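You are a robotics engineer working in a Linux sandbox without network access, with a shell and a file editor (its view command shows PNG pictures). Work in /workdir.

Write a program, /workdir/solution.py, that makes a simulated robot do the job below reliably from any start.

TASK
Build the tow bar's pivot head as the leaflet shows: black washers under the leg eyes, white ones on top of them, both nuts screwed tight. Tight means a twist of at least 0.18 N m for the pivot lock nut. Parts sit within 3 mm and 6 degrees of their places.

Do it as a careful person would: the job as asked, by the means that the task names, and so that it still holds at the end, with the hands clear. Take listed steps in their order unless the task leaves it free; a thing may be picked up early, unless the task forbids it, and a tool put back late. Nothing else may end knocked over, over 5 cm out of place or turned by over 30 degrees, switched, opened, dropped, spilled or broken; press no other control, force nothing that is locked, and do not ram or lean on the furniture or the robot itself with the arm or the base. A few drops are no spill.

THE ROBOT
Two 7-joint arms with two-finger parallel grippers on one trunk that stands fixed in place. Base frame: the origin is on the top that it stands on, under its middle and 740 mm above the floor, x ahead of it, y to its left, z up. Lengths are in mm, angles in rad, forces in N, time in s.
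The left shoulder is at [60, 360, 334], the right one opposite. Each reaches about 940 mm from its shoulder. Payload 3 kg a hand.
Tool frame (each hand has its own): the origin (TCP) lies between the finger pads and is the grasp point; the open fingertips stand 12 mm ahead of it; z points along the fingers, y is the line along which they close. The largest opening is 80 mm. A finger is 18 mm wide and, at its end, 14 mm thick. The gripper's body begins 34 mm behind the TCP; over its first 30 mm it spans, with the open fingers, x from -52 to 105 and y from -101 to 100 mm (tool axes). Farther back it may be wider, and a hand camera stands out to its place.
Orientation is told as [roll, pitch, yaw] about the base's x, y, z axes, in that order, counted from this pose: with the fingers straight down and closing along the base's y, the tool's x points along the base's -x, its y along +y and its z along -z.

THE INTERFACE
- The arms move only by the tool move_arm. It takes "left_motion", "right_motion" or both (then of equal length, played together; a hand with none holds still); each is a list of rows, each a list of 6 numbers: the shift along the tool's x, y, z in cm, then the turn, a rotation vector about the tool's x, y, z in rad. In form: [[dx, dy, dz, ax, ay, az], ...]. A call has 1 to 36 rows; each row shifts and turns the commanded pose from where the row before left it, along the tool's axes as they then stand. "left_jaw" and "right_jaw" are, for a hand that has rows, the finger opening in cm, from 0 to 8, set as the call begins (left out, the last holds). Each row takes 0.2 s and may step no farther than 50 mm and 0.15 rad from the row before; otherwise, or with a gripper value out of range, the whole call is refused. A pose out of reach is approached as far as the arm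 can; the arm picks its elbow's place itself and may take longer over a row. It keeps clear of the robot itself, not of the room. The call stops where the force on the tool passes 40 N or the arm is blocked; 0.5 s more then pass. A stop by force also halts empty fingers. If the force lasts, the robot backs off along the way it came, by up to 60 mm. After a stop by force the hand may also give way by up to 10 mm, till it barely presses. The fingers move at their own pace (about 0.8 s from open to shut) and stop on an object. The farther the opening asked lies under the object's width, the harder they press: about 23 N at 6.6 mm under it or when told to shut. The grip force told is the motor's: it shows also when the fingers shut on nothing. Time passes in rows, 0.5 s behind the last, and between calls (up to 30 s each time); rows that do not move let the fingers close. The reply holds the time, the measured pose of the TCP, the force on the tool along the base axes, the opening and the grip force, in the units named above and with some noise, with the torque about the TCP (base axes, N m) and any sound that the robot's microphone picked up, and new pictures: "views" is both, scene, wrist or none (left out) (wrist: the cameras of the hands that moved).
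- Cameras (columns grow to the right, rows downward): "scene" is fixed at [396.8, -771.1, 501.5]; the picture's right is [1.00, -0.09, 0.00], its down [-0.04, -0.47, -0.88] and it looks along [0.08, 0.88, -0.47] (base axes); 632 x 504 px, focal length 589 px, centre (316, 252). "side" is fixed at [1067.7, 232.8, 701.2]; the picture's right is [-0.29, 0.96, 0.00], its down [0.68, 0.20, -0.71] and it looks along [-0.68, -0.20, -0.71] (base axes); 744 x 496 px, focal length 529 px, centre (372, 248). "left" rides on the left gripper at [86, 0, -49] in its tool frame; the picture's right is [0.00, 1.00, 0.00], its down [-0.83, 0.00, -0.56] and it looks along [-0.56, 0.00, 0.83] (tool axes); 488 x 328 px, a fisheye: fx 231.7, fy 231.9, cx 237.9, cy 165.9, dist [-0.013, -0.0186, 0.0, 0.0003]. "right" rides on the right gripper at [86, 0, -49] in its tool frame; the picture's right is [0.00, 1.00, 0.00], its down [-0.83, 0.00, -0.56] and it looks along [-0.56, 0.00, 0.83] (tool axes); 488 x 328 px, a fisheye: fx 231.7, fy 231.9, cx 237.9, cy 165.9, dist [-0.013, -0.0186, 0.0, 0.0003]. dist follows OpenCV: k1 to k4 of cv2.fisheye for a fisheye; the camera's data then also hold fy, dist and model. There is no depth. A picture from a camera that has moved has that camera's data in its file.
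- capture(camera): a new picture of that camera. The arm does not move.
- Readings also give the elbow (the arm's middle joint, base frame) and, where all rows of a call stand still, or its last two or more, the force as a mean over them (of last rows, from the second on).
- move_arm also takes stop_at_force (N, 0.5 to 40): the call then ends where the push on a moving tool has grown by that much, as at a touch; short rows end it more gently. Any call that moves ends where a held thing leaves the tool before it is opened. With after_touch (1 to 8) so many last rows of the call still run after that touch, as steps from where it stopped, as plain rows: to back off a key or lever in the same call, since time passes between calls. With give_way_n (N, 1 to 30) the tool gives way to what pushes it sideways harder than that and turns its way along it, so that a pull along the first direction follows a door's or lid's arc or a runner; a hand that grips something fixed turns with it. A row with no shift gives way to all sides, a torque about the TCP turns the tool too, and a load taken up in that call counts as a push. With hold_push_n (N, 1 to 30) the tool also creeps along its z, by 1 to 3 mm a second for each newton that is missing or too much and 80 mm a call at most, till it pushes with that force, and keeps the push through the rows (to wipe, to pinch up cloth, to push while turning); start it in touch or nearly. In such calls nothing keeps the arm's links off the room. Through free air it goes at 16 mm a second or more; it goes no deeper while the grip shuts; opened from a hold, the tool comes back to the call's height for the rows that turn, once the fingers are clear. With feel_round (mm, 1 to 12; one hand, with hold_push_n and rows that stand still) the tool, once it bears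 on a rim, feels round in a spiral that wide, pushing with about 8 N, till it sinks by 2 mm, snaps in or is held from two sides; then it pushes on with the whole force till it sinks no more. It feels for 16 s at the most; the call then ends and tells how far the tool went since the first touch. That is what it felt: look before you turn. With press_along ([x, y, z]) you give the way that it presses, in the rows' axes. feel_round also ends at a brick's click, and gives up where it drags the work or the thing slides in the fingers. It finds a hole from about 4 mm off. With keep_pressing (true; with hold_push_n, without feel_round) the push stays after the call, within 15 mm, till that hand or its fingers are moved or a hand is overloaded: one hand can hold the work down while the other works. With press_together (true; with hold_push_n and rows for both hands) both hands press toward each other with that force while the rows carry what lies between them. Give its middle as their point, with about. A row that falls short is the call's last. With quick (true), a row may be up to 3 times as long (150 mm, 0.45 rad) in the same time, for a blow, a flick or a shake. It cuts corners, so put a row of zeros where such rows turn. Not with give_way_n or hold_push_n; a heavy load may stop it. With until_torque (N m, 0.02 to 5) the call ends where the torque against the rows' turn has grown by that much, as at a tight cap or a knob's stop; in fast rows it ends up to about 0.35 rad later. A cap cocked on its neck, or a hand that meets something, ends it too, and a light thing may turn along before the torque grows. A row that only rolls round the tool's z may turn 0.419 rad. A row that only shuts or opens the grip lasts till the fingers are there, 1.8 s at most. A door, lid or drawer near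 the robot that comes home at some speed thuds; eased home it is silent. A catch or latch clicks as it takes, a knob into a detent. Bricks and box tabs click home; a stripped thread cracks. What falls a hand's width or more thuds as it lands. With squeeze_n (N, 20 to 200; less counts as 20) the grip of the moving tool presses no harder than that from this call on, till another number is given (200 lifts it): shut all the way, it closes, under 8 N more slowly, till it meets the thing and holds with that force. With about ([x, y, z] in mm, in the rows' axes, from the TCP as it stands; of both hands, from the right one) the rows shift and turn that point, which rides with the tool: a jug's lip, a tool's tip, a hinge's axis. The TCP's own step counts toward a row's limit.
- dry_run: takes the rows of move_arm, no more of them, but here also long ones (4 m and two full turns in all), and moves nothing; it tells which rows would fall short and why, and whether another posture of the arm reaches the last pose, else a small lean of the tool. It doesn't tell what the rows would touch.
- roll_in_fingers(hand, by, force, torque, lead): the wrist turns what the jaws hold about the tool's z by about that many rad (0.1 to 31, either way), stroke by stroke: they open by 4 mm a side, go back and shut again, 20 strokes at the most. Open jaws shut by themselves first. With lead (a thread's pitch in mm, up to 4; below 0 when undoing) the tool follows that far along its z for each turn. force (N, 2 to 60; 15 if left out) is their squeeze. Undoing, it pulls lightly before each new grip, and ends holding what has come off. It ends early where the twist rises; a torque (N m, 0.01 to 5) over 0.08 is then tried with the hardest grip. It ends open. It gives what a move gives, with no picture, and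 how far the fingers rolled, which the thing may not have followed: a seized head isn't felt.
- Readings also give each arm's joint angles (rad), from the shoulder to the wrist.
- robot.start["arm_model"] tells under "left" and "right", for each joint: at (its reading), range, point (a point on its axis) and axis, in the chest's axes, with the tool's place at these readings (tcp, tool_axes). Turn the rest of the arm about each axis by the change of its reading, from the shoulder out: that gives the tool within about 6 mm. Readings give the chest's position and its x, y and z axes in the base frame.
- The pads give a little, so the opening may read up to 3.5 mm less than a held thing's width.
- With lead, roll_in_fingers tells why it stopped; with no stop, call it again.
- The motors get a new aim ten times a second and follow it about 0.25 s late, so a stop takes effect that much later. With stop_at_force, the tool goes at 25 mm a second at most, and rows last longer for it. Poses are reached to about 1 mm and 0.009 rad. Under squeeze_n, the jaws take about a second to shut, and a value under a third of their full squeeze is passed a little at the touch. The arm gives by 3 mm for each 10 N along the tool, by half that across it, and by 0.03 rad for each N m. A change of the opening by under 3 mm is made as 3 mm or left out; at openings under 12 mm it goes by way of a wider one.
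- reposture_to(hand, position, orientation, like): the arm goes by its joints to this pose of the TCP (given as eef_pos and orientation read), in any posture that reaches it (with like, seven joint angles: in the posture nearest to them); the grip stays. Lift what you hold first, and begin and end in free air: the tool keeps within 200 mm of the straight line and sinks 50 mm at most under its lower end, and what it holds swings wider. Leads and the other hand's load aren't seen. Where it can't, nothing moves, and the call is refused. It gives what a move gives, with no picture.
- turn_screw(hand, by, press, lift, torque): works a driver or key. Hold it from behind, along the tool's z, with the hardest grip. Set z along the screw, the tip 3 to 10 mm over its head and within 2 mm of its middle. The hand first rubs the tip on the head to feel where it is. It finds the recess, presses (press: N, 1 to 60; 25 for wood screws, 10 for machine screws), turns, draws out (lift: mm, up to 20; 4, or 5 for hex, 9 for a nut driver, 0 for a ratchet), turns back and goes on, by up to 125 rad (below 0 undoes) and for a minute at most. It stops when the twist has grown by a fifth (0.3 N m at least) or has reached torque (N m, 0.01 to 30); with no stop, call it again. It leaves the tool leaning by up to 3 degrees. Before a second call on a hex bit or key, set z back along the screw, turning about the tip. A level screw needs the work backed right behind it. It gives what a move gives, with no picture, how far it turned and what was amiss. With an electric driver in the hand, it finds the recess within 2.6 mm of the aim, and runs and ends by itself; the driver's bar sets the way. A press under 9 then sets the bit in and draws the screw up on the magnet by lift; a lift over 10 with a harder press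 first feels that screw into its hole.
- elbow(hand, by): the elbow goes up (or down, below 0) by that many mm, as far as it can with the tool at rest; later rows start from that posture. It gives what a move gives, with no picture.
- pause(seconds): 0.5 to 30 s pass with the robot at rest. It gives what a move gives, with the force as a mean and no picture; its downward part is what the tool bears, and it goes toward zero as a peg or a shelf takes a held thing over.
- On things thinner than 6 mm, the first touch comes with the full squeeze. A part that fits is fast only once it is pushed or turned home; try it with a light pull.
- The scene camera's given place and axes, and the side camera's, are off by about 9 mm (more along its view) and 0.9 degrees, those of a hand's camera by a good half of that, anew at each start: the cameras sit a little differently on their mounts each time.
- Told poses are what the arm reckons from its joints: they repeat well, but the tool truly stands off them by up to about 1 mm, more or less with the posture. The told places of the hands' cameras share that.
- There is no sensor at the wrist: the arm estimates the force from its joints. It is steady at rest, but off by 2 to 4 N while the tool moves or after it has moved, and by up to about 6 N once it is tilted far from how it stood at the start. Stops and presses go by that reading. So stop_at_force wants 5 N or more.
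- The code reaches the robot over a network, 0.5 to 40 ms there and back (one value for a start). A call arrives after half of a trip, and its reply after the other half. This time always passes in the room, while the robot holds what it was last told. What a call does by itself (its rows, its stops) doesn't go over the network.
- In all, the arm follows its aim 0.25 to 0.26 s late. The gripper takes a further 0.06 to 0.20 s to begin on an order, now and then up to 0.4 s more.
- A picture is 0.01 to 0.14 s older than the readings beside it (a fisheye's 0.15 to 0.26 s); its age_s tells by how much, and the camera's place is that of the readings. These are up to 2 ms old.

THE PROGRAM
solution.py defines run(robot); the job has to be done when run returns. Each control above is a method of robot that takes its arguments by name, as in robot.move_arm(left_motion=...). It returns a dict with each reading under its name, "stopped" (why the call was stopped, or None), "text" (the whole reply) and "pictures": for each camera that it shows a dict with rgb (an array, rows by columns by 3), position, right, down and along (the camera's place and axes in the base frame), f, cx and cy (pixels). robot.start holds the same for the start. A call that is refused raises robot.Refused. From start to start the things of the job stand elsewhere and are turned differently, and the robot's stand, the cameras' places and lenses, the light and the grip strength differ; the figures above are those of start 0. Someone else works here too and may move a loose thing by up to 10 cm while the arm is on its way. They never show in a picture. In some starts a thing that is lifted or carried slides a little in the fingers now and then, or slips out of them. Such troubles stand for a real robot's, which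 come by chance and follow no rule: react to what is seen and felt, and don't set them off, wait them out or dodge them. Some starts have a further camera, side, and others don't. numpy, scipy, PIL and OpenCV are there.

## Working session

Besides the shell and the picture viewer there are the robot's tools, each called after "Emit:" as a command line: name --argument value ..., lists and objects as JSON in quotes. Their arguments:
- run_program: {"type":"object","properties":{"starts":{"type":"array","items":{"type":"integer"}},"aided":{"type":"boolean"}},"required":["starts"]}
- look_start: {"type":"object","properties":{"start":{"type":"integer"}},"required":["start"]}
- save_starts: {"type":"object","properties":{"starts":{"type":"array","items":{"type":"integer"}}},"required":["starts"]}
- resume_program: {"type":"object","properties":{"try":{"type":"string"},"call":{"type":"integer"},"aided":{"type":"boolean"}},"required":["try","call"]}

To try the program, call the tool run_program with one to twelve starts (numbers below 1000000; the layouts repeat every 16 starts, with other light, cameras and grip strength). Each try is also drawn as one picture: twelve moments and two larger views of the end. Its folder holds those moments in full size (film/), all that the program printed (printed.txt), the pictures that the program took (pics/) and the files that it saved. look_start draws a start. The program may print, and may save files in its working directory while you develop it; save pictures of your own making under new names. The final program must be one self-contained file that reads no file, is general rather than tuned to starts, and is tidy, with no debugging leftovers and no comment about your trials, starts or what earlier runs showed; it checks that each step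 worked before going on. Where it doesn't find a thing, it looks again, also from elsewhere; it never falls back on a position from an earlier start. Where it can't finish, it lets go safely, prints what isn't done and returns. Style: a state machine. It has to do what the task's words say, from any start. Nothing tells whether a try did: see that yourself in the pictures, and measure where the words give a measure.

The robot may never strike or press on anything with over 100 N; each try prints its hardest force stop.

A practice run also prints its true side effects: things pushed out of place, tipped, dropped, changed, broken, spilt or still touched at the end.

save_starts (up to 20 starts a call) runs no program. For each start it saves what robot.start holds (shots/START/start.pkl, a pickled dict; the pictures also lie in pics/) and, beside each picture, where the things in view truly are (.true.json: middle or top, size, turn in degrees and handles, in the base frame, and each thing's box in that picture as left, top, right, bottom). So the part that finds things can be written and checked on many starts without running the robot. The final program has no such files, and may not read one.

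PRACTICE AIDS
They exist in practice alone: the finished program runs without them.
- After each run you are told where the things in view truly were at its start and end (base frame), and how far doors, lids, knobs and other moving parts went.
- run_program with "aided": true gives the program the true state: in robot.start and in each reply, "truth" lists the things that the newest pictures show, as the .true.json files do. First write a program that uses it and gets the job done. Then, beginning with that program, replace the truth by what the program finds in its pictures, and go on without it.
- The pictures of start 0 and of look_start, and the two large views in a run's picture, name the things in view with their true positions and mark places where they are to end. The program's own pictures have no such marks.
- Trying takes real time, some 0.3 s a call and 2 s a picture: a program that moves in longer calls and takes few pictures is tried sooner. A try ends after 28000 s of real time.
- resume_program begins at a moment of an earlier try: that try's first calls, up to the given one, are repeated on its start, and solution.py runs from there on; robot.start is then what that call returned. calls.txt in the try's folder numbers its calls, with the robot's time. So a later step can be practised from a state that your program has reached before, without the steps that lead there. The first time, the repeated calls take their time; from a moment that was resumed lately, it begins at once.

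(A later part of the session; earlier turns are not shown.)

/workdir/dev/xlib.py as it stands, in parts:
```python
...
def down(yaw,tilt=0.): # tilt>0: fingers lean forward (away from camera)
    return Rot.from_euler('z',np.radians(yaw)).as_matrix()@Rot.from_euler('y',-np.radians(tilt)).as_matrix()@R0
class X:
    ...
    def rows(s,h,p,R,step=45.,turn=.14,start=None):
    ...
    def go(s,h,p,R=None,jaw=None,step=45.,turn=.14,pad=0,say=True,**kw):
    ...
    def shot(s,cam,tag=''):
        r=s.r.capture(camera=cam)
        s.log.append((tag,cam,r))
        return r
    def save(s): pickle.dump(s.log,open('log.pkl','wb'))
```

```bash
cd /workdir; ls runs/003_start0 runs/003_start0/*/ | head -80; head -c 6000 runs/003_start0/printed.txt | cut -c1-1200; cat runs/003_start0/calls.txt | head -12 | cut -c1-200
```

```text
runs/003_start0:
calls.txt
film
film.png
log.pkl
pics
printed.txt
solution.py

runs/003_start0/film/:
00_0s.png
01_5s.png
02_11s.png
03_11s.png
04_12s.png
05_17s.png
06_23s.png
07_30s.png
08_35s.png
09_35s.png
10_41s.png
11_45s.png

runs/003_start0/pics/:
000_left.json
000_left.png
000_right.json
000_right.png
000_scene.json
000_scene.png
000_side.json
000_side.png
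005_right.json
005_right.png
007_right.json
007_right.png
010_right.json
010_right.png
011_scene.json
011_scene.png
014_right.json
014_right.png
016_right.json
016_right.png
019_right.json
019_right.png
021_right.json
021_right.png
023_right.json
023_right.png
026_right.json
026_right.png
028_right.json
028_right.png
031_right.json
031_right.png
033_right.json
033_right.png
036_right.json
036_right.png
038_right.json
038_right.png
040_right.json
040_right.png
043_right.json
043_right.png
['Refused', 'start']
[{'name': 'tow bar yoke', 'centre': [396.0, 43.0, 37.0], 'size': [156.0, 197.0, 73.0], 'yaw': 45.0, 'tilt': 0, 'foot_top_z': [0.0, 73.0]}, {'name': 'pivot bushing', 'centre': [134.0, -148.0, 20.0], 'size': [24.0, 24.0, 31.0], 'yaw': 45.0, 'tilt': 0, 'foot_top_z': [4.0, 35.0]}, {'name': 'black thrust washer', 'centre': [290.0, -283.0, 15.0], 'size': [46.0, 46.0, 4.0], 'yaw': 45.0, 'tilt': 0, 'foot_top_z': [13.0, 17.0]}, {'name': 'leg eye', 'centre': [614.0, 110.0, 16.0], 'size': [46.0, 115.0, 23.0], 'yaw': 45.0, 'tilt': 0, 'foot_top_z': [4.0, 27.0]}, {'name': 'white thrust washer', 'centre': [237.0, -230.0, 15.0], 'size': [46.0, 46.0, 4.0], 'yaw': 45.0, 'tilt': 0, 'foot_top_z': [13.0, 17.0]}, {'name': 'pivot bolt washer', 'centre': [388.0, -278.0, 2.0], 'size': [30.0, 30.0, 3.0], 'yaw': 96.0, 'tilt': 0, 'foot_top_z': [0.0, 3.0]}, {'name': 'pivot bushing', 'centre': [219.0, -64.0, 20.0], 'size': [24.0, 24.0, 31.0], 'yaw': 45.0, 'tilt': 0, 'foot_top_z': [4.0, 35.0]}, {'name': 'black thrust washer', 'centre': [354.0, -219.0, 15.0], 'size': [46.0, 46.0, 4.0], 'yaw': 45.0, 'tilt': 0, 'foot_top_z': [13.0, 17.0]}, {'name': 'leg eye', 'centre': [668.0, 164.0, 16.0], 'size': [46.0, 115.0, 23
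t2.7 left go [500 560 380] err [ 0.6 -0.4 -1. ] rot [0. 0. 0.] F [0.4, -1.2, -1.3] T [0.07, 0.08, -0.04] w 79.9 g 0.0 stop None
time: 2.7
left_eef_pos: [500.6, 559.6, 379.0]
left_orientation: [0.0, 0.0, 0.0]
left_contact_force: [0.4, -1.2, -1.3]
left_torque: [0.07, 0.08, -0.04]
left_gripper_width: 79.9
left_grip_force: 0.0
left_joint angles: [-0.161, -0.232, -0.246, 2.197, -0.061, 1.169, -0.377]
left_elbow: [62.0, 381.0, 660.1]
right_eef_pos: [593.5, -160.2, 297.4]
right_orientation: [0.0, 0.0, 0.0]
right_contact_force: [0.6, 1.5, -0.3]
right_torque: [-0.14, 0.06, 0.01]
right_gripper_width: 79.9
right_grip_force: 0.0
right_joint angles: [0.276, 0.098, 0.084, 2.039, -0.01, 1.005, 0.365]
right_elbow: [166.9, -323.0, 640.1]
left joints allow a turn about the tool's z of: [3.316, -2.443]
chest position: [0.0, -0.0, 334.1]
chest axes: [[1.0, 0.0, 0.0], [0.0, 1.0, 0.0], [0.0, 0.0, 1.0]]
t5.5 right go [450   0 300] err [-0.3  0.5  0.3] rot [-0.002 -0.     0.001] F [1.1, -0.3, -0.8] T [0.01, 0.13, 0.01] w 79.9 g 0.0 stop None
t8.2 right go [440 130 260] err [ 0.7 -0.4  0. ] rot [ 0.005  0.002 -0.001] F [-1.5, 0.7, -0.6] T [-0.03, -0.2, 0.0] w 79.9 g 0.1 stop None
{'stopped': None, 'text': 'taken', 'taken': '', 'truth': [{'name': 'tow bar yoke', 'centre': [396.0, 43.0, 37.0], 'size': [156.0, 197.0, 73.0], 'yaw': 45.0, 'tilt': 0, 'foot_top_z': [0.0, 73.0]}, {'name': 'pivot bushing', 'centre': [134.0, -148.0, 20.0], 'size': [24.0, 24.0, 31.0], 'yaw': 45.0, 'tilt': 0, 'foot_top_z': [4.0, 35.0]}, {'name': 'black thrust washer', 'centre': [290.0, -283.0, 15.0], 'size': [46.0, 46.0, 4.0], 'yaw': 45.0, 'tilt': 0, 'foot_top_z': [13.0, 17.0]}, {'name': 'leg eye', 'centre': [614.0, 110.0, 16.0], 'size': [46.0, 115.0, 23.0], 'yaw': 45.0, 'tilt': 0, 'foot_top_z': [4.0, 27.0]}, {'name': 'white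 thrust washer', 'centre': [237.0, -230.0, 15.0], 'size': [46.0, 46.0, 4.0], 'yaw': 45.0, 'tilt': 0, 'foot_top_z': [13.0, 17.0]}, {'name': 'pivot bolt washer', 'centre': [388.0, -278.0, 2.0], 'size': [30.0, 30.0, 3.0], 'yaw': 96.0, 'tilt': 0, 'foot_top_z': [0.0, 3.0]}, {'name': 'pivot bushing', 'centre': [219.0, -64.0, 20.0], 'size': [24.0, 24.0, 31.0], 'yaw': 45.0, 'tilt': 0, 'foot_top_z': [4.0, 35.0]}, {'name': 'black thrust washer', 'centre': [354.0, -219.0, 15.0], 'size': [46.0, 46.0, 4.0], 'yaw': 45.0, 'tilt': 0, 'foot_top_z': [13.0, 17.0]}, {'name': 'leg eye',
t10.2 right go [405 235 110] err [-0.1 -0.7 -0.4] rot [-0.007 -0.003  0.   ] F [-0.6, 0.2, -0.7] T [-0.02, -0.18, -0.04] w 79.9 g 0.0 stop None
t11.4 right go [385 250  75] err [ 0.2 -0.3  0.1] rot [ 0.002 -0.005  0.001] F [0.7, 0.0, 0.5] T [-0.06, 0.02, -0.06] w 79.9 g 0.0 
1 2.7 s move_arm
2 5.5 s move_arm
3 8.2 s move_arm
4 8.3 s capture
5 10.2 s move_arm
6 10.3 s capture
7 11.4 s move_arm
8 11.5 s capture
9 11.5 s capture
10 12.7 s move_arm
11 14.2 s move_arm
12 14.3 s capture
```

View /workdir/runs/003_start0/film.png

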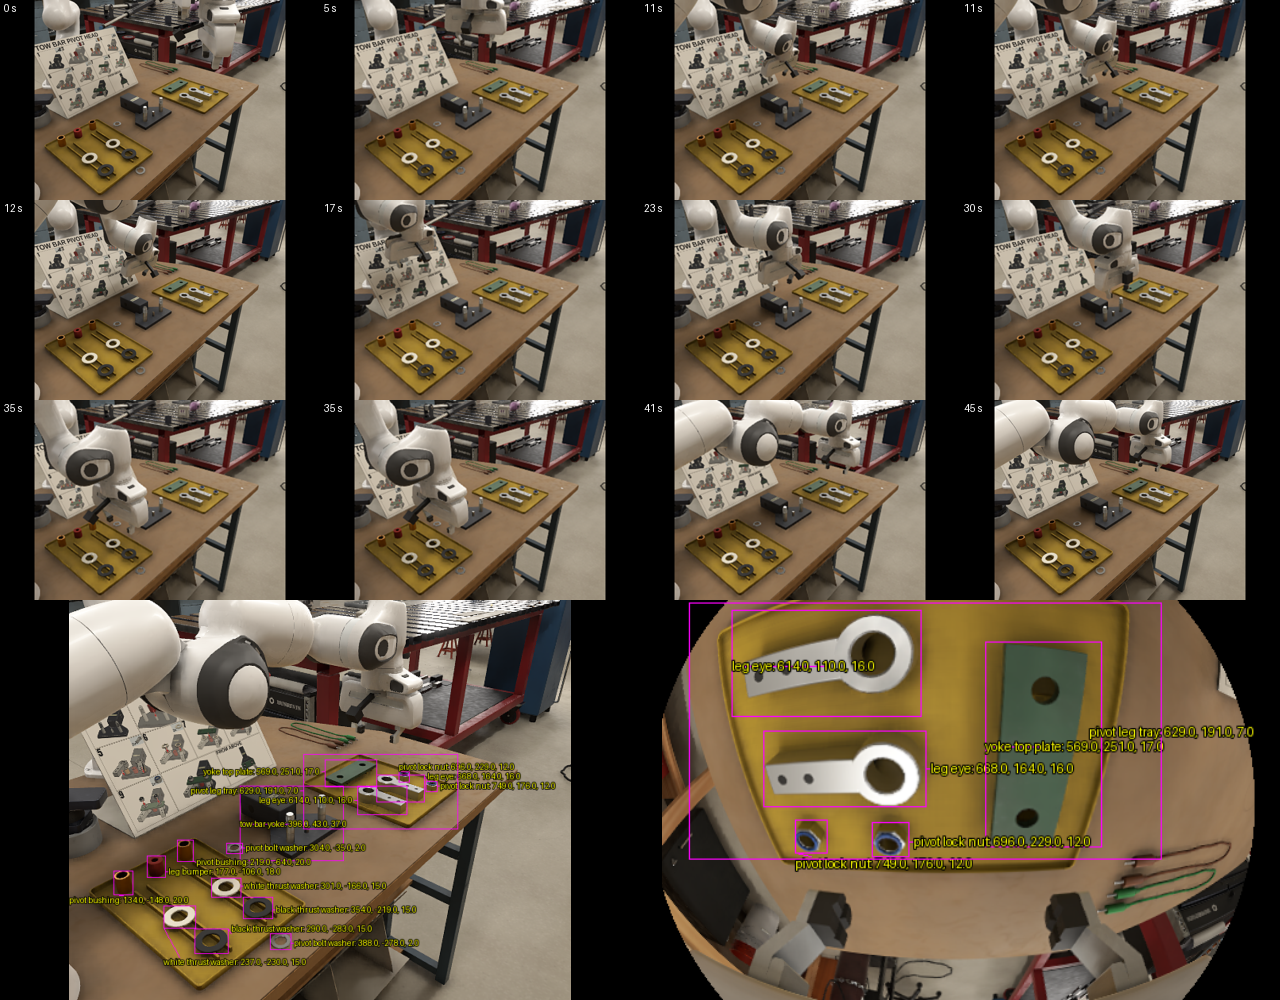

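```bash
cd /workdir; cat > dev/mont.py <<'E'
import cv2,sys,numpy as np
def mont(files,out,cols=3,scale=1.,rot=False,labels=None):
    ims=[]
    for k,f in enumerate(files):
        im=cv2.imread(f) if isinstance(f,str) else f
        if rot: im=im[::-1,::-1]
        im=cv2.resize(im,None,fx=scale,fy=scale,interpolation=cv2.INTER_CUBIC if scale>1 else cv2.INTER_AREA)
        lab=labels[k] if labels else (f.split('/')[-1][:-4] if isinstance(f,str) else str(k))
        cv2.putText(im,lab,(2,12),0,.45,(0,0,0),3);cv2.putText(im,lab,(2,12),0,.45,(0,255,255),1)
        ims.append(im)
    H=max(i.shape[0] for i in ims);W=max(i.shape[1] for i in ims)
    o=np.zeros((H*((len(ims)+cols-1)//cols),W*cols,3),np.uint8)
    for k,i in enumerate(ims): o[k//cols*H:k//cols*H+i.shape[0],k%cols*W:k%cols*W+i.shape[1]]=i
    cv2.imwrite(out,o)
if __name__=='__main__':
    mont(sys.argv[5:],sys.argv[1],int(sys.argv[2]),float(sys.argv[3]),int(sys.argv[4]))
E
P=runs/003_start0/pics; python3 dev/mont.py tmp/a.png 2 1.6 1 $P/007_right.png $P/010_right.png $P/014_right.png $P/016_right.png; python3 dev/mont.py tmp/b.png 3 1 1 $P/005_right.png $P/019_right.png $P/021_right.png $P/023_right.png $P/026_right.png $P/028_right.png $P/031_right.png $P/033_right.png $P/036_right.png
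```

```text
(no output)
```

View /workdir/tmp/a.png

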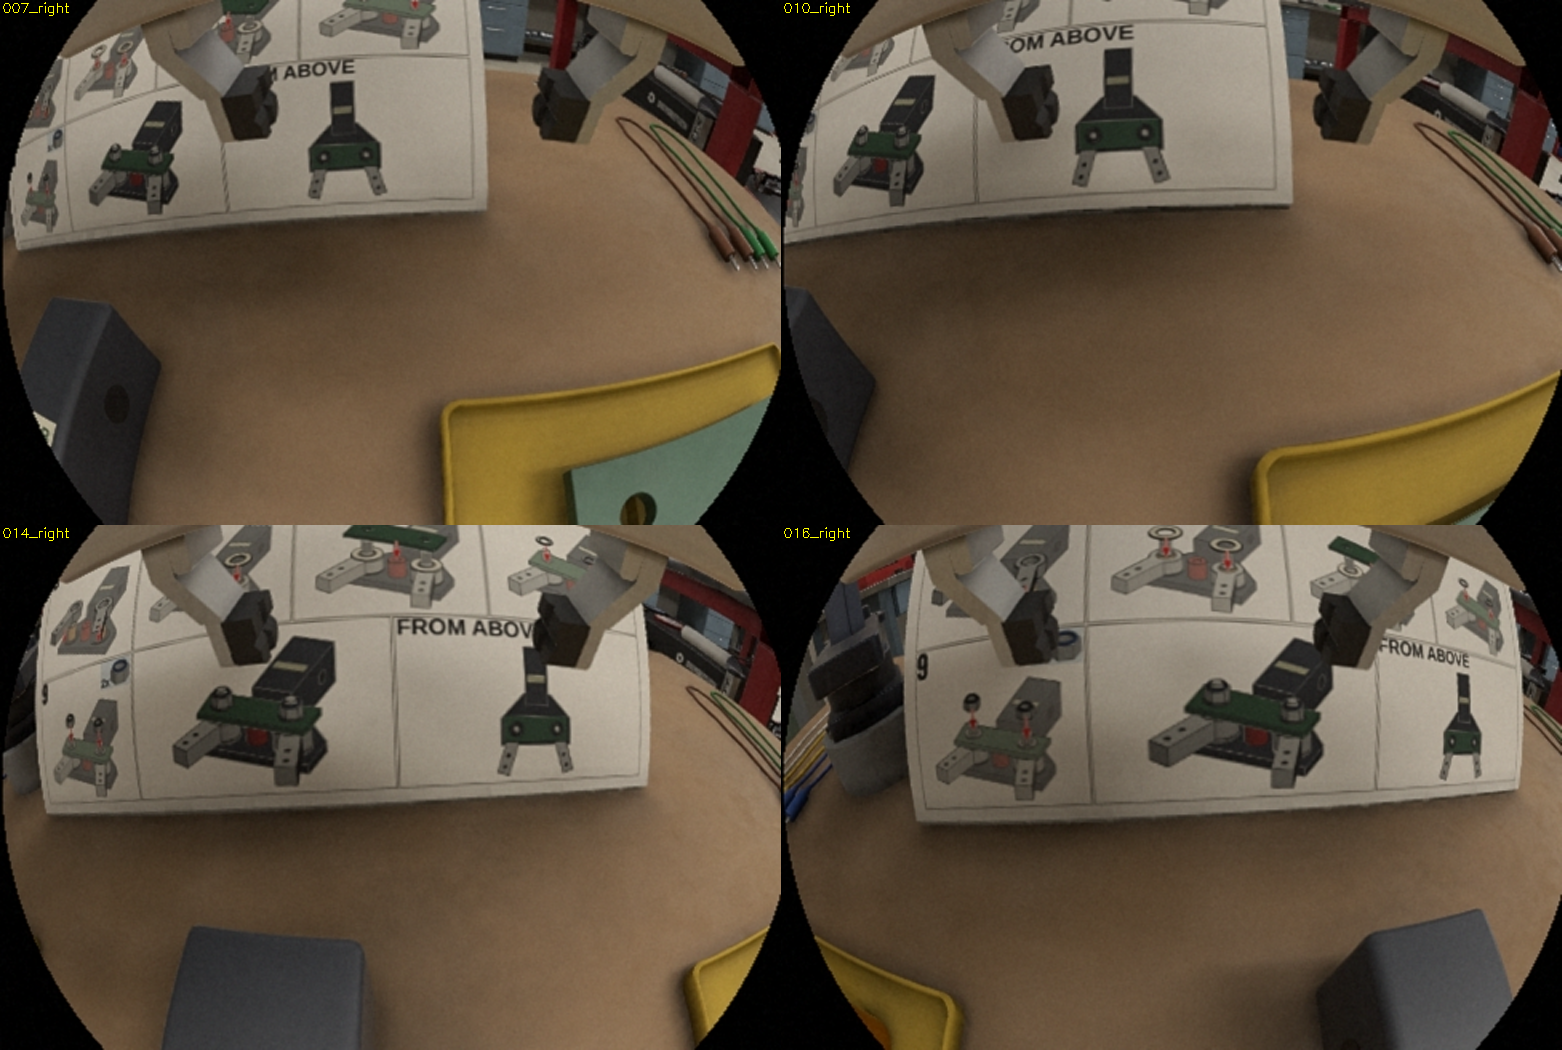

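View /workdir/tmp/b.png

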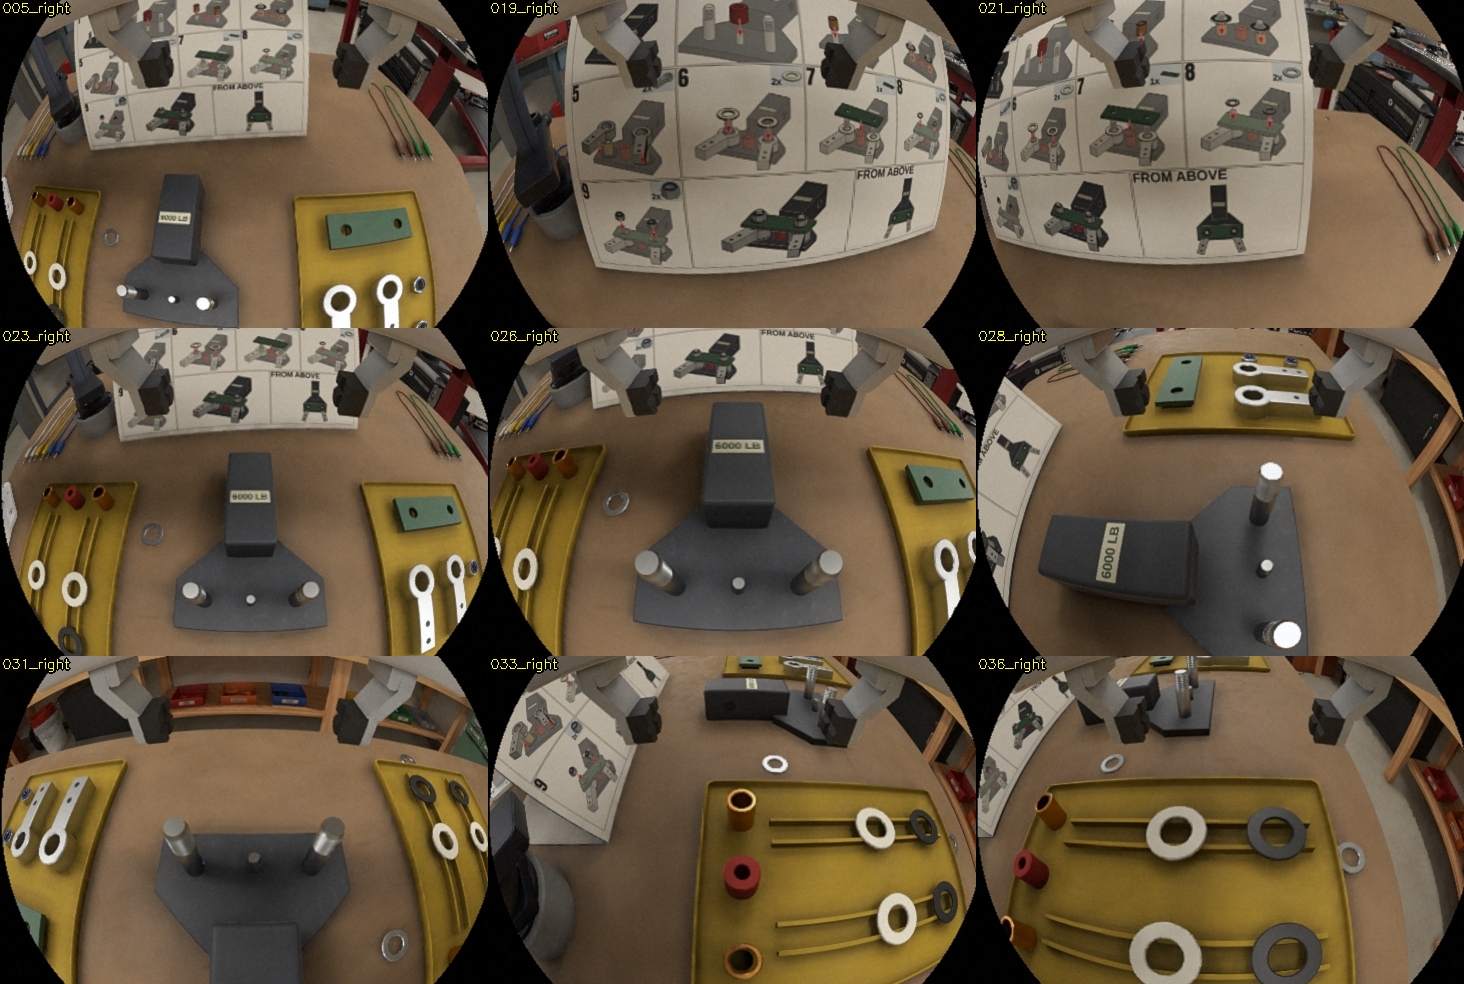

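```bash
cd /workdir; cat > dev/geo.py <<'E'
import numpy as np, cv2, json, pickle
from scipy.spatial.transform import Rotation as Rot
class Cam:
    def __init__(s,d,rgb=None):
        s.p=np.array(d['position'],float); M=np.array([d['right'],d['down'],d['along']],float).T
        u,_,v=np.linalg.svd(M); s.R=u@v
        s.f=np.array([d['f'],d.get('fy',d['f'])]); s.c=np.array([d['cx'],d['cy']]); s.k=d.get('dist'); s.rgb=d.get('rgb',rgb)
    def proj(s,P):
        q=(np.asarray(P,float)-s.p)@s.R
        if s.k is None: return q[...,:2]/q[...,2:]*s.f+s.c
        r=np.hypot(q[...,0],q[...,1])+1e-12; t=np.arctan2(r,q[...,2]); t2=t*t;k=s.k
        td=t*(1+t2*(k[0]+t2*(k[1]+t2*(k[2]+t2*k[3]))))
        return q[...,:2]*(td/r)[...,None]*s.f+s.c
    def ray(s,uv):
        m=(np.asarray(uv,float)-s.c)/s.f
        if s.k is None:
            d=np.concatenate([m,np.ones(m.shape[:-1]+(1,))],-1); d/=np.linalg.norm(d,axis=-1,keepdims=True); return d@s.R.T
        td=np.linalg.norm(m,axis=-1)+1e-12; t=td.copy();k=s.k
        for _ in range(12): t2=t*t; t=td/(1+t2*(k[0]+t2*(k[1]+t2*(k[2]+t2*k[3]))))
        return np.concatenate([m*(np.sin(t)/td)[...,None],np.cos(t)[...,None]],-1)@s.R.T
    def hit(s,uv,z):
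        d=s.ray(uv); return s.p+d*((z-s.p[2])/d[...,2])[...,None]
    def ortho(s,o,ex,ey,w,h,res):
        a=(np.arange(int(w/res))-(int(w/res)-1)/2)*res; b=(np.arange(int(h/res))-(int(h/res)-1)/2)*res
        P=np.array(o,float)+a[None,:,None]*np.array(ex)-b[:,None,None]*np.array(ey)
        uv=s.proj(P).astype(np.float32)
        return cv2.remap(s.rgb,uv[...,0],uv[...,1],cv2.INTER_CUBIC)
def load(path):
    return Cam(json.load(open(path+'.json')),cv2.imread(path+'.png')[...,::-1].copy())
def grid(im,res,step=10):
    im=im.copy();H,W=im.shape[:2]
    for k in range(-40,41):
        x=int(round((W-1)/2+k*step/res));y=int(round((H-1)/2-k*step/res))
        for j in range(-40,41):
            yy=int(round((H-1)/2-j*step/res))
            cv2.circle(im,(x,yy),1,(0,255,255) if (k%5 or j%5) else (255,0,255),-1)
        if k%2==0:
            cv2.putText(im,str(k*step),(x-8,10),0,.33,(255,255,255));cv2.putText(im,str(k*step),(0,y+3),0,.33,(255,255,255))
    return im
E
cat > tmp/t.py <<'E'
import sys; sys.path.insert(0,'dev')
from geo import *; from mont import mont
from scipy.optimize import least_squares
P='runs/003_start0/pics/'
c=load(P+'014_right')
def px(x,y): return np.array([487-(x)/1.6,327-(y-525)/1.6])
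# leaflet bottom corners in 014
bl=c.hit(px(47,814),0); br=c.hit(px(648,788),0); print(bl,br,np.linalg.norm(bl-br))
ex=(br-bl)/np.linalg.norm(br-bl); back=np.array([-ex[1],ex[0],0])
ims=[]
for lean in (20,25,30):
    ey=back*np.sin(np.radians(lean))+np.array([0,0,np.cos(np.radians(lean))])
    ims.append(load(P+'021_right').ortho(br-ex*110+ey*110,ex,ey,260,260,.5)[...,::-1])
mont(ims,'tmp/a.png',3)
E
python3 tmp/t.py
```

```text
[99.94033342  7.96190177  0.        ] [386.46803589 334.7476674    0.        ] 434.6113906729017
```

View /workdir/tmp/a.png

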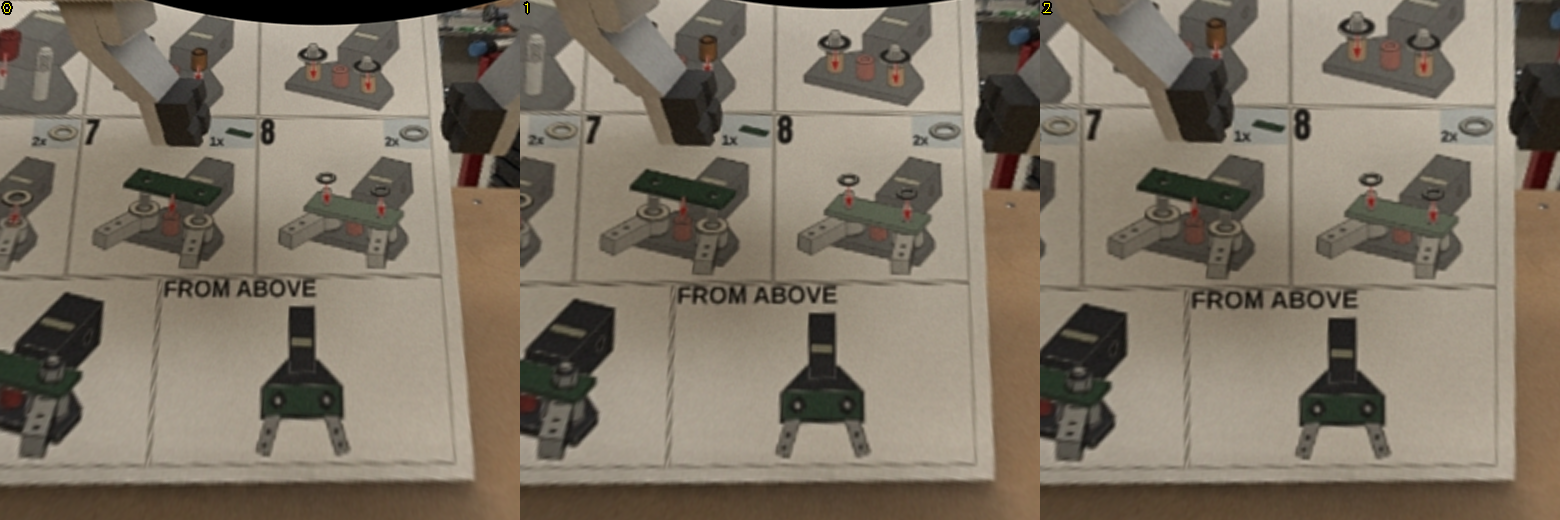

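```bash
cd /workdir; cat >> tmp/t.py <<'E'
lean=30
ey=back*np.sin(np.radians(lean))+np.array([0,0,np.cos(np.radians(lean))])
ims=[load(P+n).ortho(br-ex*88+ey*45,ex,ey,70,84,.1)[...,::-1] for n in ('010_right','007_right')]
ims=[np.clip(i*1.6,0,255).astype(np.uint8) for i in ims]
mont(ims,'tmp/a.png',2)
ex=np.array([1,1,0])/2**.5;ey=np.array([-1,1,0])/2**.5
c=load(P+'023_right'); c2=load(P+'026_right')
ims=[grid(k.ortho([396,43,z],ex,ey,200,220,.4),.4)[...,::-1] for k,z in((c,10),(c,73),(c,50))]
mont(ims,'tmp/b.png',3)
E
python3 tmp/t.py
```

```text
[99.94033342  7.96190177  0.        ] [386.46803589 334.7476674    0.        ] 434.6113906729017
```

View /workdir/tmp/a.png

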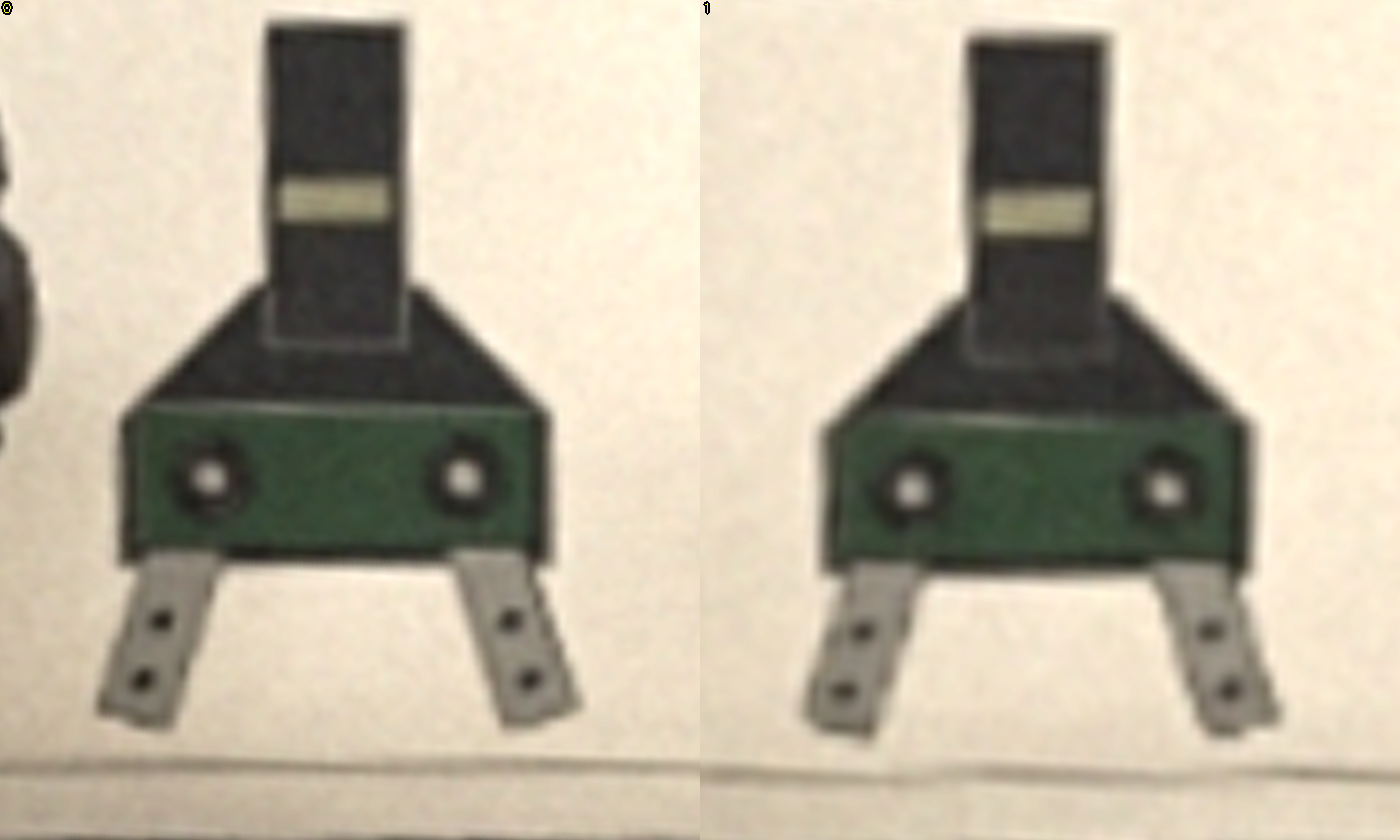

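View /workdir/tmp/b.png

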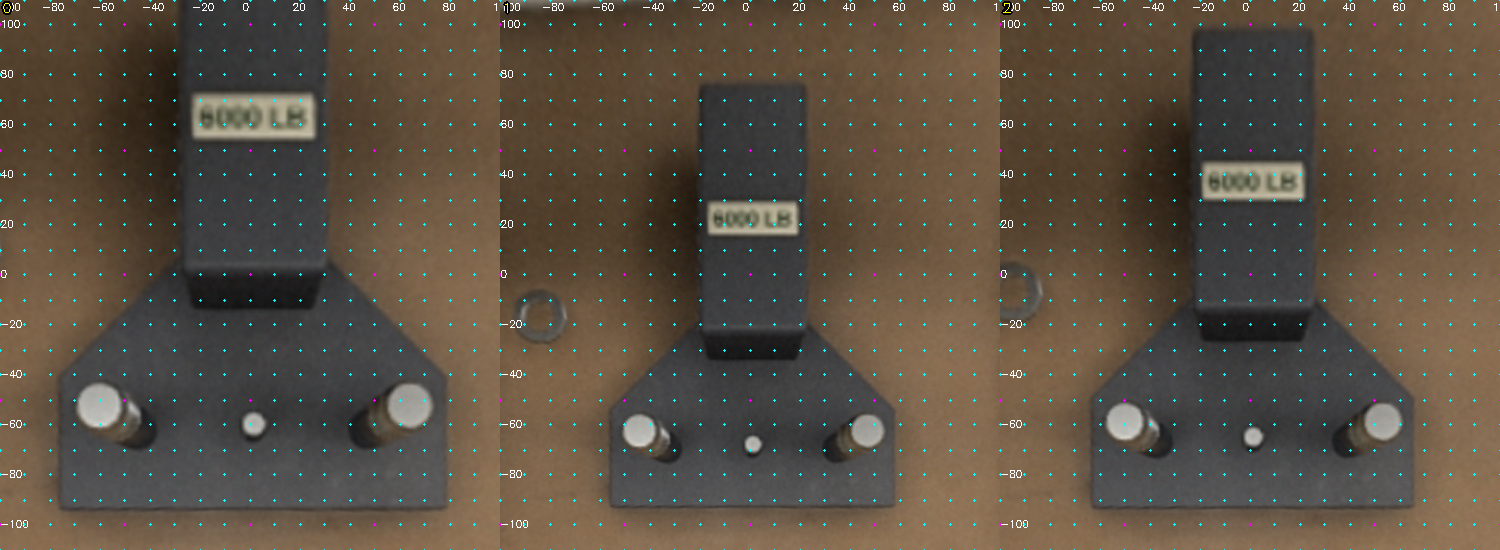

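```bash
cd /workdir; cat > dev/e2.py <<'E'
def run(robot):
    x=X(robot)
    try:
        x.go('right',[450,-450,350],down(0),say=False)
        for p,y,t in [([470,-20,130],-45,0),([480,-40,100],-45,0),([490,40,120],45,0),([400,-50,120],-135,0),([420,10,130],-180,0),([460,-20,200],-45,0),([470,-30,120],-45,20),
                      ([690,130,130],-45,0),([670,170,110],45,0),([750,230,70],45,0),([760,170,70],-45,0),([600,280,110],45,0),([600,220,90],-45,0),([650,80,80],-45,0)]:
            x.go('left',p,down(y,t),pad=1,say=False); x.shot('left','')
        x.go('left',[520,100,100],down(0),pad=1)
        for j in (55,35,0):
            x.go('left',[520,100,100],down(0),jaw=j,pad=3); x.shot('left','jaw')
        for k in range(8):
            x.last=robot.move_arm(left_motion=[[0.03,0,0,0,0,0]]); print(x.last['time'],x.last['left_eef_pos'],x.last['left_orientation'])
        for k in range(8):
            x.last=robot.move_arm(left_motion=[[-0.03,0,0,0,0,0]]); print(x.last['time'],x.last['left_eef_pos'],x.last['left_orientation'])
        for k in range(4):
            x.last=robot.move_arm(left_motion=[[0,0,0.5,0,0,0]]); print(x.last['time'],x.last['left_eef_pos'],x.last['left_orientation'])
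        for k in range(4):
            x.go('left',[520,100,50],down(0))
        x.go('left',[520,100,20],down(0))
        x.go('left',[520,100,0],down(0),step=1,stop_at_force=6); print(x.last['text'][:330])
        x.last=robot.pause(seconds=1);print(x.last['left_eef_pos'],x.last['left_contact_force'])
        x.shot('left','touch')
        x.go('left',[520,100,20],down(0),jaw=50)
        x.go('left',[520,100,0],down(0),step=4,stop_at_force=6)
        x.go('left',[520,100,20],down(0),jaw=50)
        x.go('left',[520,100,0],down(0),step=2,stop_at_force=15)
        x.go('left',[520,100,150],down(0),jaw=80)
        print(robot.dry_run(left_motion=x.rows('left',[150,-270,150],down(-80),step=400,turn=2))['text'])
    finally: x.save()
E
cat dev/xlib.py dev/e2.py > solution.py
```

```text
(no output)
```

Emit:
run_program --starts '[0]'

```text
start 0: the program ran to its end; ended at 76 s after 70 calls; force stops 0; side effects: none; picture: runs/004_start0/film.png
truly, at the start (base frame, mm): tow bar yoke middle [396.0, 43.0, 37.0], turned 45.0 degrees; pivot bushing middle [134.0, -148.0, 20.0], turned 45.0 degrees; black thrust washer middle [290.0, -283.0, 15.0], turned 45.0 degrees; leg eye middle [614.0, 110.0, 16.0], turned 45.0 degrees; white thrust washer middle [237.0, -230.0, 15.0], turned 45.0 degrees; pivot bolt washer middle [388.0, -278.0, 2.0], turned 96.0 degrees; pivot bushing middle [219.0, -64.0, 20.0], turned 45.0 degrees; black thrust washer middle [354.0, -219.0, 15.0], turned 45.0 degrees; leg eye middle [668.0, 164.0, 16.0], turned 45.0 degrees; white thrust washer middle [301.0, -166.0, 15.0], turned 45.0 degrees; pivot bolt washer middle [304.0, -35.0, 2.0], turned -50.0 degrees; leg bumper middle [177.0, -106.0, 18.0], turned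 45.0 degrees; yoke top plate middle [569.0, 251.0, 17.0], turned 45.0 degrees; pivot lock nut middle [749.0, 176.0, 12.0], turned 45.0 degrees; pivot lock nut middle [696.0, 229.0, 12.0], turned 45.0 degrees; pivot leg tray middle [629.0, 191.0, 7.0], turned 45.0 degrees
truly, at the end (base frame, mm): tow bar yoke middle [396.0, 43.0, 37.0], turned 45.0 degrees; pivot bushing middle [134.0, -148.0, 20.0], turned 45.0 degrees; black thrust washer middle [290.0, -283.0, 15.0], turned 45.0 degrees; leg eye middle [613.0, 119.0, 16.0], turned 43.0 degrees; white thrust washer middle [237.0, -230.0, 15.0], turned 45.0 degrees; pivot bolt washer middle [388.0, -278.0, 2.0], turned 96.0 degrees; pivot bushing middle [219.0, -64.0, 20.0], turned 45.0 degrees; black thrust washer middle [354.0, -219.0, 15.0], turned 45.0 degrees; leg eye middle [669.0, 170.0, 16.0], turned 43.0 degrees; white thrust washer middle [301.0, -166.0, 15.0], turned 45.0 degrees; pivot bolt washer middle [304.0, -35.0, 2.0], turned -50.0 degrees; leg bumper middle [177.0, -106.0, 18.0], turned 45.0 degrees; yoke top plate middle [574.0, 261.0, 17.0], turned 43.0 degrees; pivot lock nut middle [750.0, 179.0, 12.0], turned 43.0 degrees; pivot lock nut middle [700.0, 235.0, 12.0], turned 43.0 degrees; pivot leg tray middle [632.0, 199.0, 7.0], turned 43.0 degrees
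 0.0 g 17.8 stop None
t62.7 left go [520 100  50] err [ 0.  -0.2 -0.2] rot [ 0.002 -0.003 -0.004] F [0.3, -0.9, -0.6] T [0.15, 0.06, 0.09] w 0.0 g 18.0 stop None
t63.5 left go [520 100  50] err [-0.2  0.9 -0.4] rot [ 0.002 -0.004  0.005] F [0.4, -1.1, -0.4] T [0.16, 0.13, 0.13] w 0.0 g 18.2 stop None
t64.2 left go [520 100  50] err [-0.2 -0.2  0.6] rot [ 0.003  0.005 -0.003] F [0.4, -1.2, -0.8] T [0.15, 0.07, -0.05] w 0.0 g 17.9 stop None
t65.1 left go [520 100  20] err [-0.4 -0.4 -0.6] rot [ 0.002 -0.004  0.005] F [0.9, -0.9, 0.3] T [0.1, 0.11, -0.07] w 0.0 g 18.1 stop None
t67.8 left go [520 100   0] err [-0.3 -0.3 12.9] rot [-0.005 -0.002 -0.004] F [0.0, -1.9, 0.4] T [0.23, 0.18, 0.06] w 0.0 g 17.7 stop stopped in row 11 (left hand): the force on the tool changed by as much as was asked; the commanded pose now lies on the row's line, as far along as the tool got
time: 67.8
left_eef_pos: [519.7, 99.7, 12.9]
left_orientation: [-0.005, -0.002, -0.004]
left_contact_force: [0.0, -1.9, 0.4]
left_torque: [0.23, 0.18, 0.06]
left_gripper_width: 0.0
left_grip_force: 17.7
left_joint angles: [0.323, 0.574, 0.157, 2.246, -0.251, 0.332, 0.689]
left_elbow: [283.1, 272.0, 555.1]
right_eef_pos: [449.1, 
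[519.8, 99.8, 12.9] [-0.1, -1.7, 0.3]
t70.6 left go [520 100  20] err [-0.6 -2.2 -0.1] rot [-0.     0.004  0.003] F [-0.1, -6.8, -1.9] T [0.11, 0.17, 0.0] w 48.9 g 0.0 stop None
t71.6 left go [520 100   0] err [-1.  -2.1 19.6] rot [0.002 0.006 0.007] F [-2.3, -5.1, -3.0] T [0.15, 0.04, -0.02] w 49.6 g 0.0 stop stopped in row 2 (left hand): the force on the tool changed by as much as was asked; the commanded pose now lies on the row's line, as far along as the tool got
t72.4 left go [520 100  20] err [-0.5 -0.4  0. ] rot [-0.001  0.    -0.002] F [-4.8, -6.9, -3.6] T [0.14, 0.05, 0.11] w 49.1 g 0.0 stop None
t74.3 left go [520 100   0] err [-0.4 -0.8 16.7] rot [ 0.004 -0.003  0.002] F [-3.9, -3.9, -0.3] T [0.13, 0.02, 0.17] w 49.6 g 0.0 stop stopped in row 7 (left hand): the force on the tool changed by as much as was asked; the commanded pose now lies on the row's line, as far along as the tool got
t75.6 left go [520 100 150] err [ 1.5  3.5 -1. ] rot [-0.005 -0.005 -0.005] F [-1.1, -1.6, -2.8] T [0.14, -0.09, 0.07] w 79.5 g 0.1 stop None
left hand would fall short: row 2 (row 2: the arm would meet the robot's body; short by 27.0 mm and 0.07 rad; no clear posture reaches the last pose from here; it does with the tool turned by [-0.087, 0.524, 0.0] rad about the base axes)
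```

```bash
cd /workdir; head -32 runs/004_start0/printed.txt | cut -c1-170; P=runs/004_start0/pics; python3 dev/mont.py tmp/a.png 3 1 1 $(ls $P/*left.png | tail -n 12)
```

```text
t42.0 left go [520 100 100] err [-0.2  0.7 -0.2] rot [-0.005 -0.003 -0.004] F [0.5, -2.0, -1.6] T [0.27, 0.17, 0.01] w 79.9 g 0.1 stop None
t43.4 left go [520 100 100] err [-0.1 -0.5 -0.2] rot [0.005 0.006 0.005] F [0.1, -1.4, -1.8] T [0.18, 0.01, 0.0] w 55.0 g 0.0 stop None
t44.8 left go [520 100 100] err [-0.1  0.   0.6] rot [ 0.004 -0.003 -0.003] F [0.0, -1.8, -1.6] T [0.23, 0.18, -0.03] w 35.0 g 0.1 stop None
t46.2 left go [520 100 100] err [ 1.  -0.2 -0.6] rot [-0.005 -0.003 -0.004] F [0.0, -1.6, -1.6] T [0.13, 0.09, -0.03] w 0.0 g 18.0 stop None
47.0 [520.0, 99.9, 99.4] [-0.005, -0.003, -0.004]
47.7 [520.1, 100.0, 99.4] [-0.005, -0.003, -0.004]
48.5 [520.1, 100.0, 99.4] [-0.005, -0.002, -0.004]
49.2 [518.8, 99.8, 99.4] [-0.005, -0.003, -0.004]
50.0 [518.9, 99.8, 99.5] [-0.005, -0.003, -0.004]
50.7 [518.9, 99.8, 99.5] [-0.005, -0.002, -0.004]
51.5 [518.9, 99.8, 99.5] [-0.005, -0.002, -0.004]
52.2 [517.9, 100.0, 99.4] [-0.005, -0.002, -0.004]
53.0 [518.0, 100.1, 99.4] [-0.005, -0.003, -0.004]
53.7 [519.0, 99.9, 99.4] [-0.005, -0.002, -0.004]
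54.5 [518.9, 99.9, 99.4] [-0.005, -0.002, -0.004]
55.2 [519.0, 99.9, 99.4] [-0.005, -0.002, -0.004]
56.0 [519.0, 99.9, 99.4] [-0.005, -0.002, -0.004]
56.7 [519.9, 100.0, 99.4] [-0.005, -0.002, -0.004]
57.5 [519.8, 99.9, 99.3] [-0.005, -0.002, -0.004]
58.2 [519.9, 99.9, 99.4] [-0.005, -0.002, -0.004]
59.0 [520.1, 99.9, 94.2] [-0.005, -0.002, -0.004]
59.7 [520.2, 99.9, 89.9] [-0.005, -0.002, -0.004]
60.5 [520.4, 99.8, 84.7] [-0.005, -0.003, -0.004]
61.2 [520.4, 99.9, 79.9] [-0.005, -0.002, -0.004]
t62.0 left go [520 100  50] err [ 0.6  0.  -0.1] rot [-0.005  0.005  0.005] F [-0.2, -0.9, -0.9] T [0.02, -0.02, 0.01] w 0.0 g 17.8 stop None
t62.7 left go [520 100  50] err [ 0.  -0.2 -0.2] rot [ 0.002 -0.003 -0.004] F [0.3, -0.9, -0.6] T [0.15, 0.06, 0.09] w 0.0 g 18.0 stop None
t63.5 left go [520 100  50] err [-0.2  0.9 -0.4] rot [ 0.002 -0.004  0.005] F [0.4, -1.1, -0.4] T [0.16, 0.13, 0.13] w 0.0 g 18.2 stop None
t64.2 left go [520 100  50] err [-0.2 -0.2  0.6] rot [ 0.003  0.005 -0.003] F [0.4, -1.2, -0.8] T [0.15, 0.07, -0.05] w 0.0 g 17.9 stop None
t65.1 left go [520 100  20] err [-0.4 -0.4 -0.6] rot [ 0.002 -0.004  0.005] F [0.9, -0.9, 0.3] T [0.1, 0.11, -0.07] w 0.0 g 18.1 stop None
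t67.8 left go [520 100   0] err [-0.3 -0.3 12.9] rot [-0.005 -0.002 -0.004] F [0.0, -1.9, 0.4] T [0.23, 0.18, 0.06] w 0.0 g 17.7 stop stopped in row 11 (left hand): the f
time: 67.8
left_eef_pos: [519.7, 99.7, 12.9]
```

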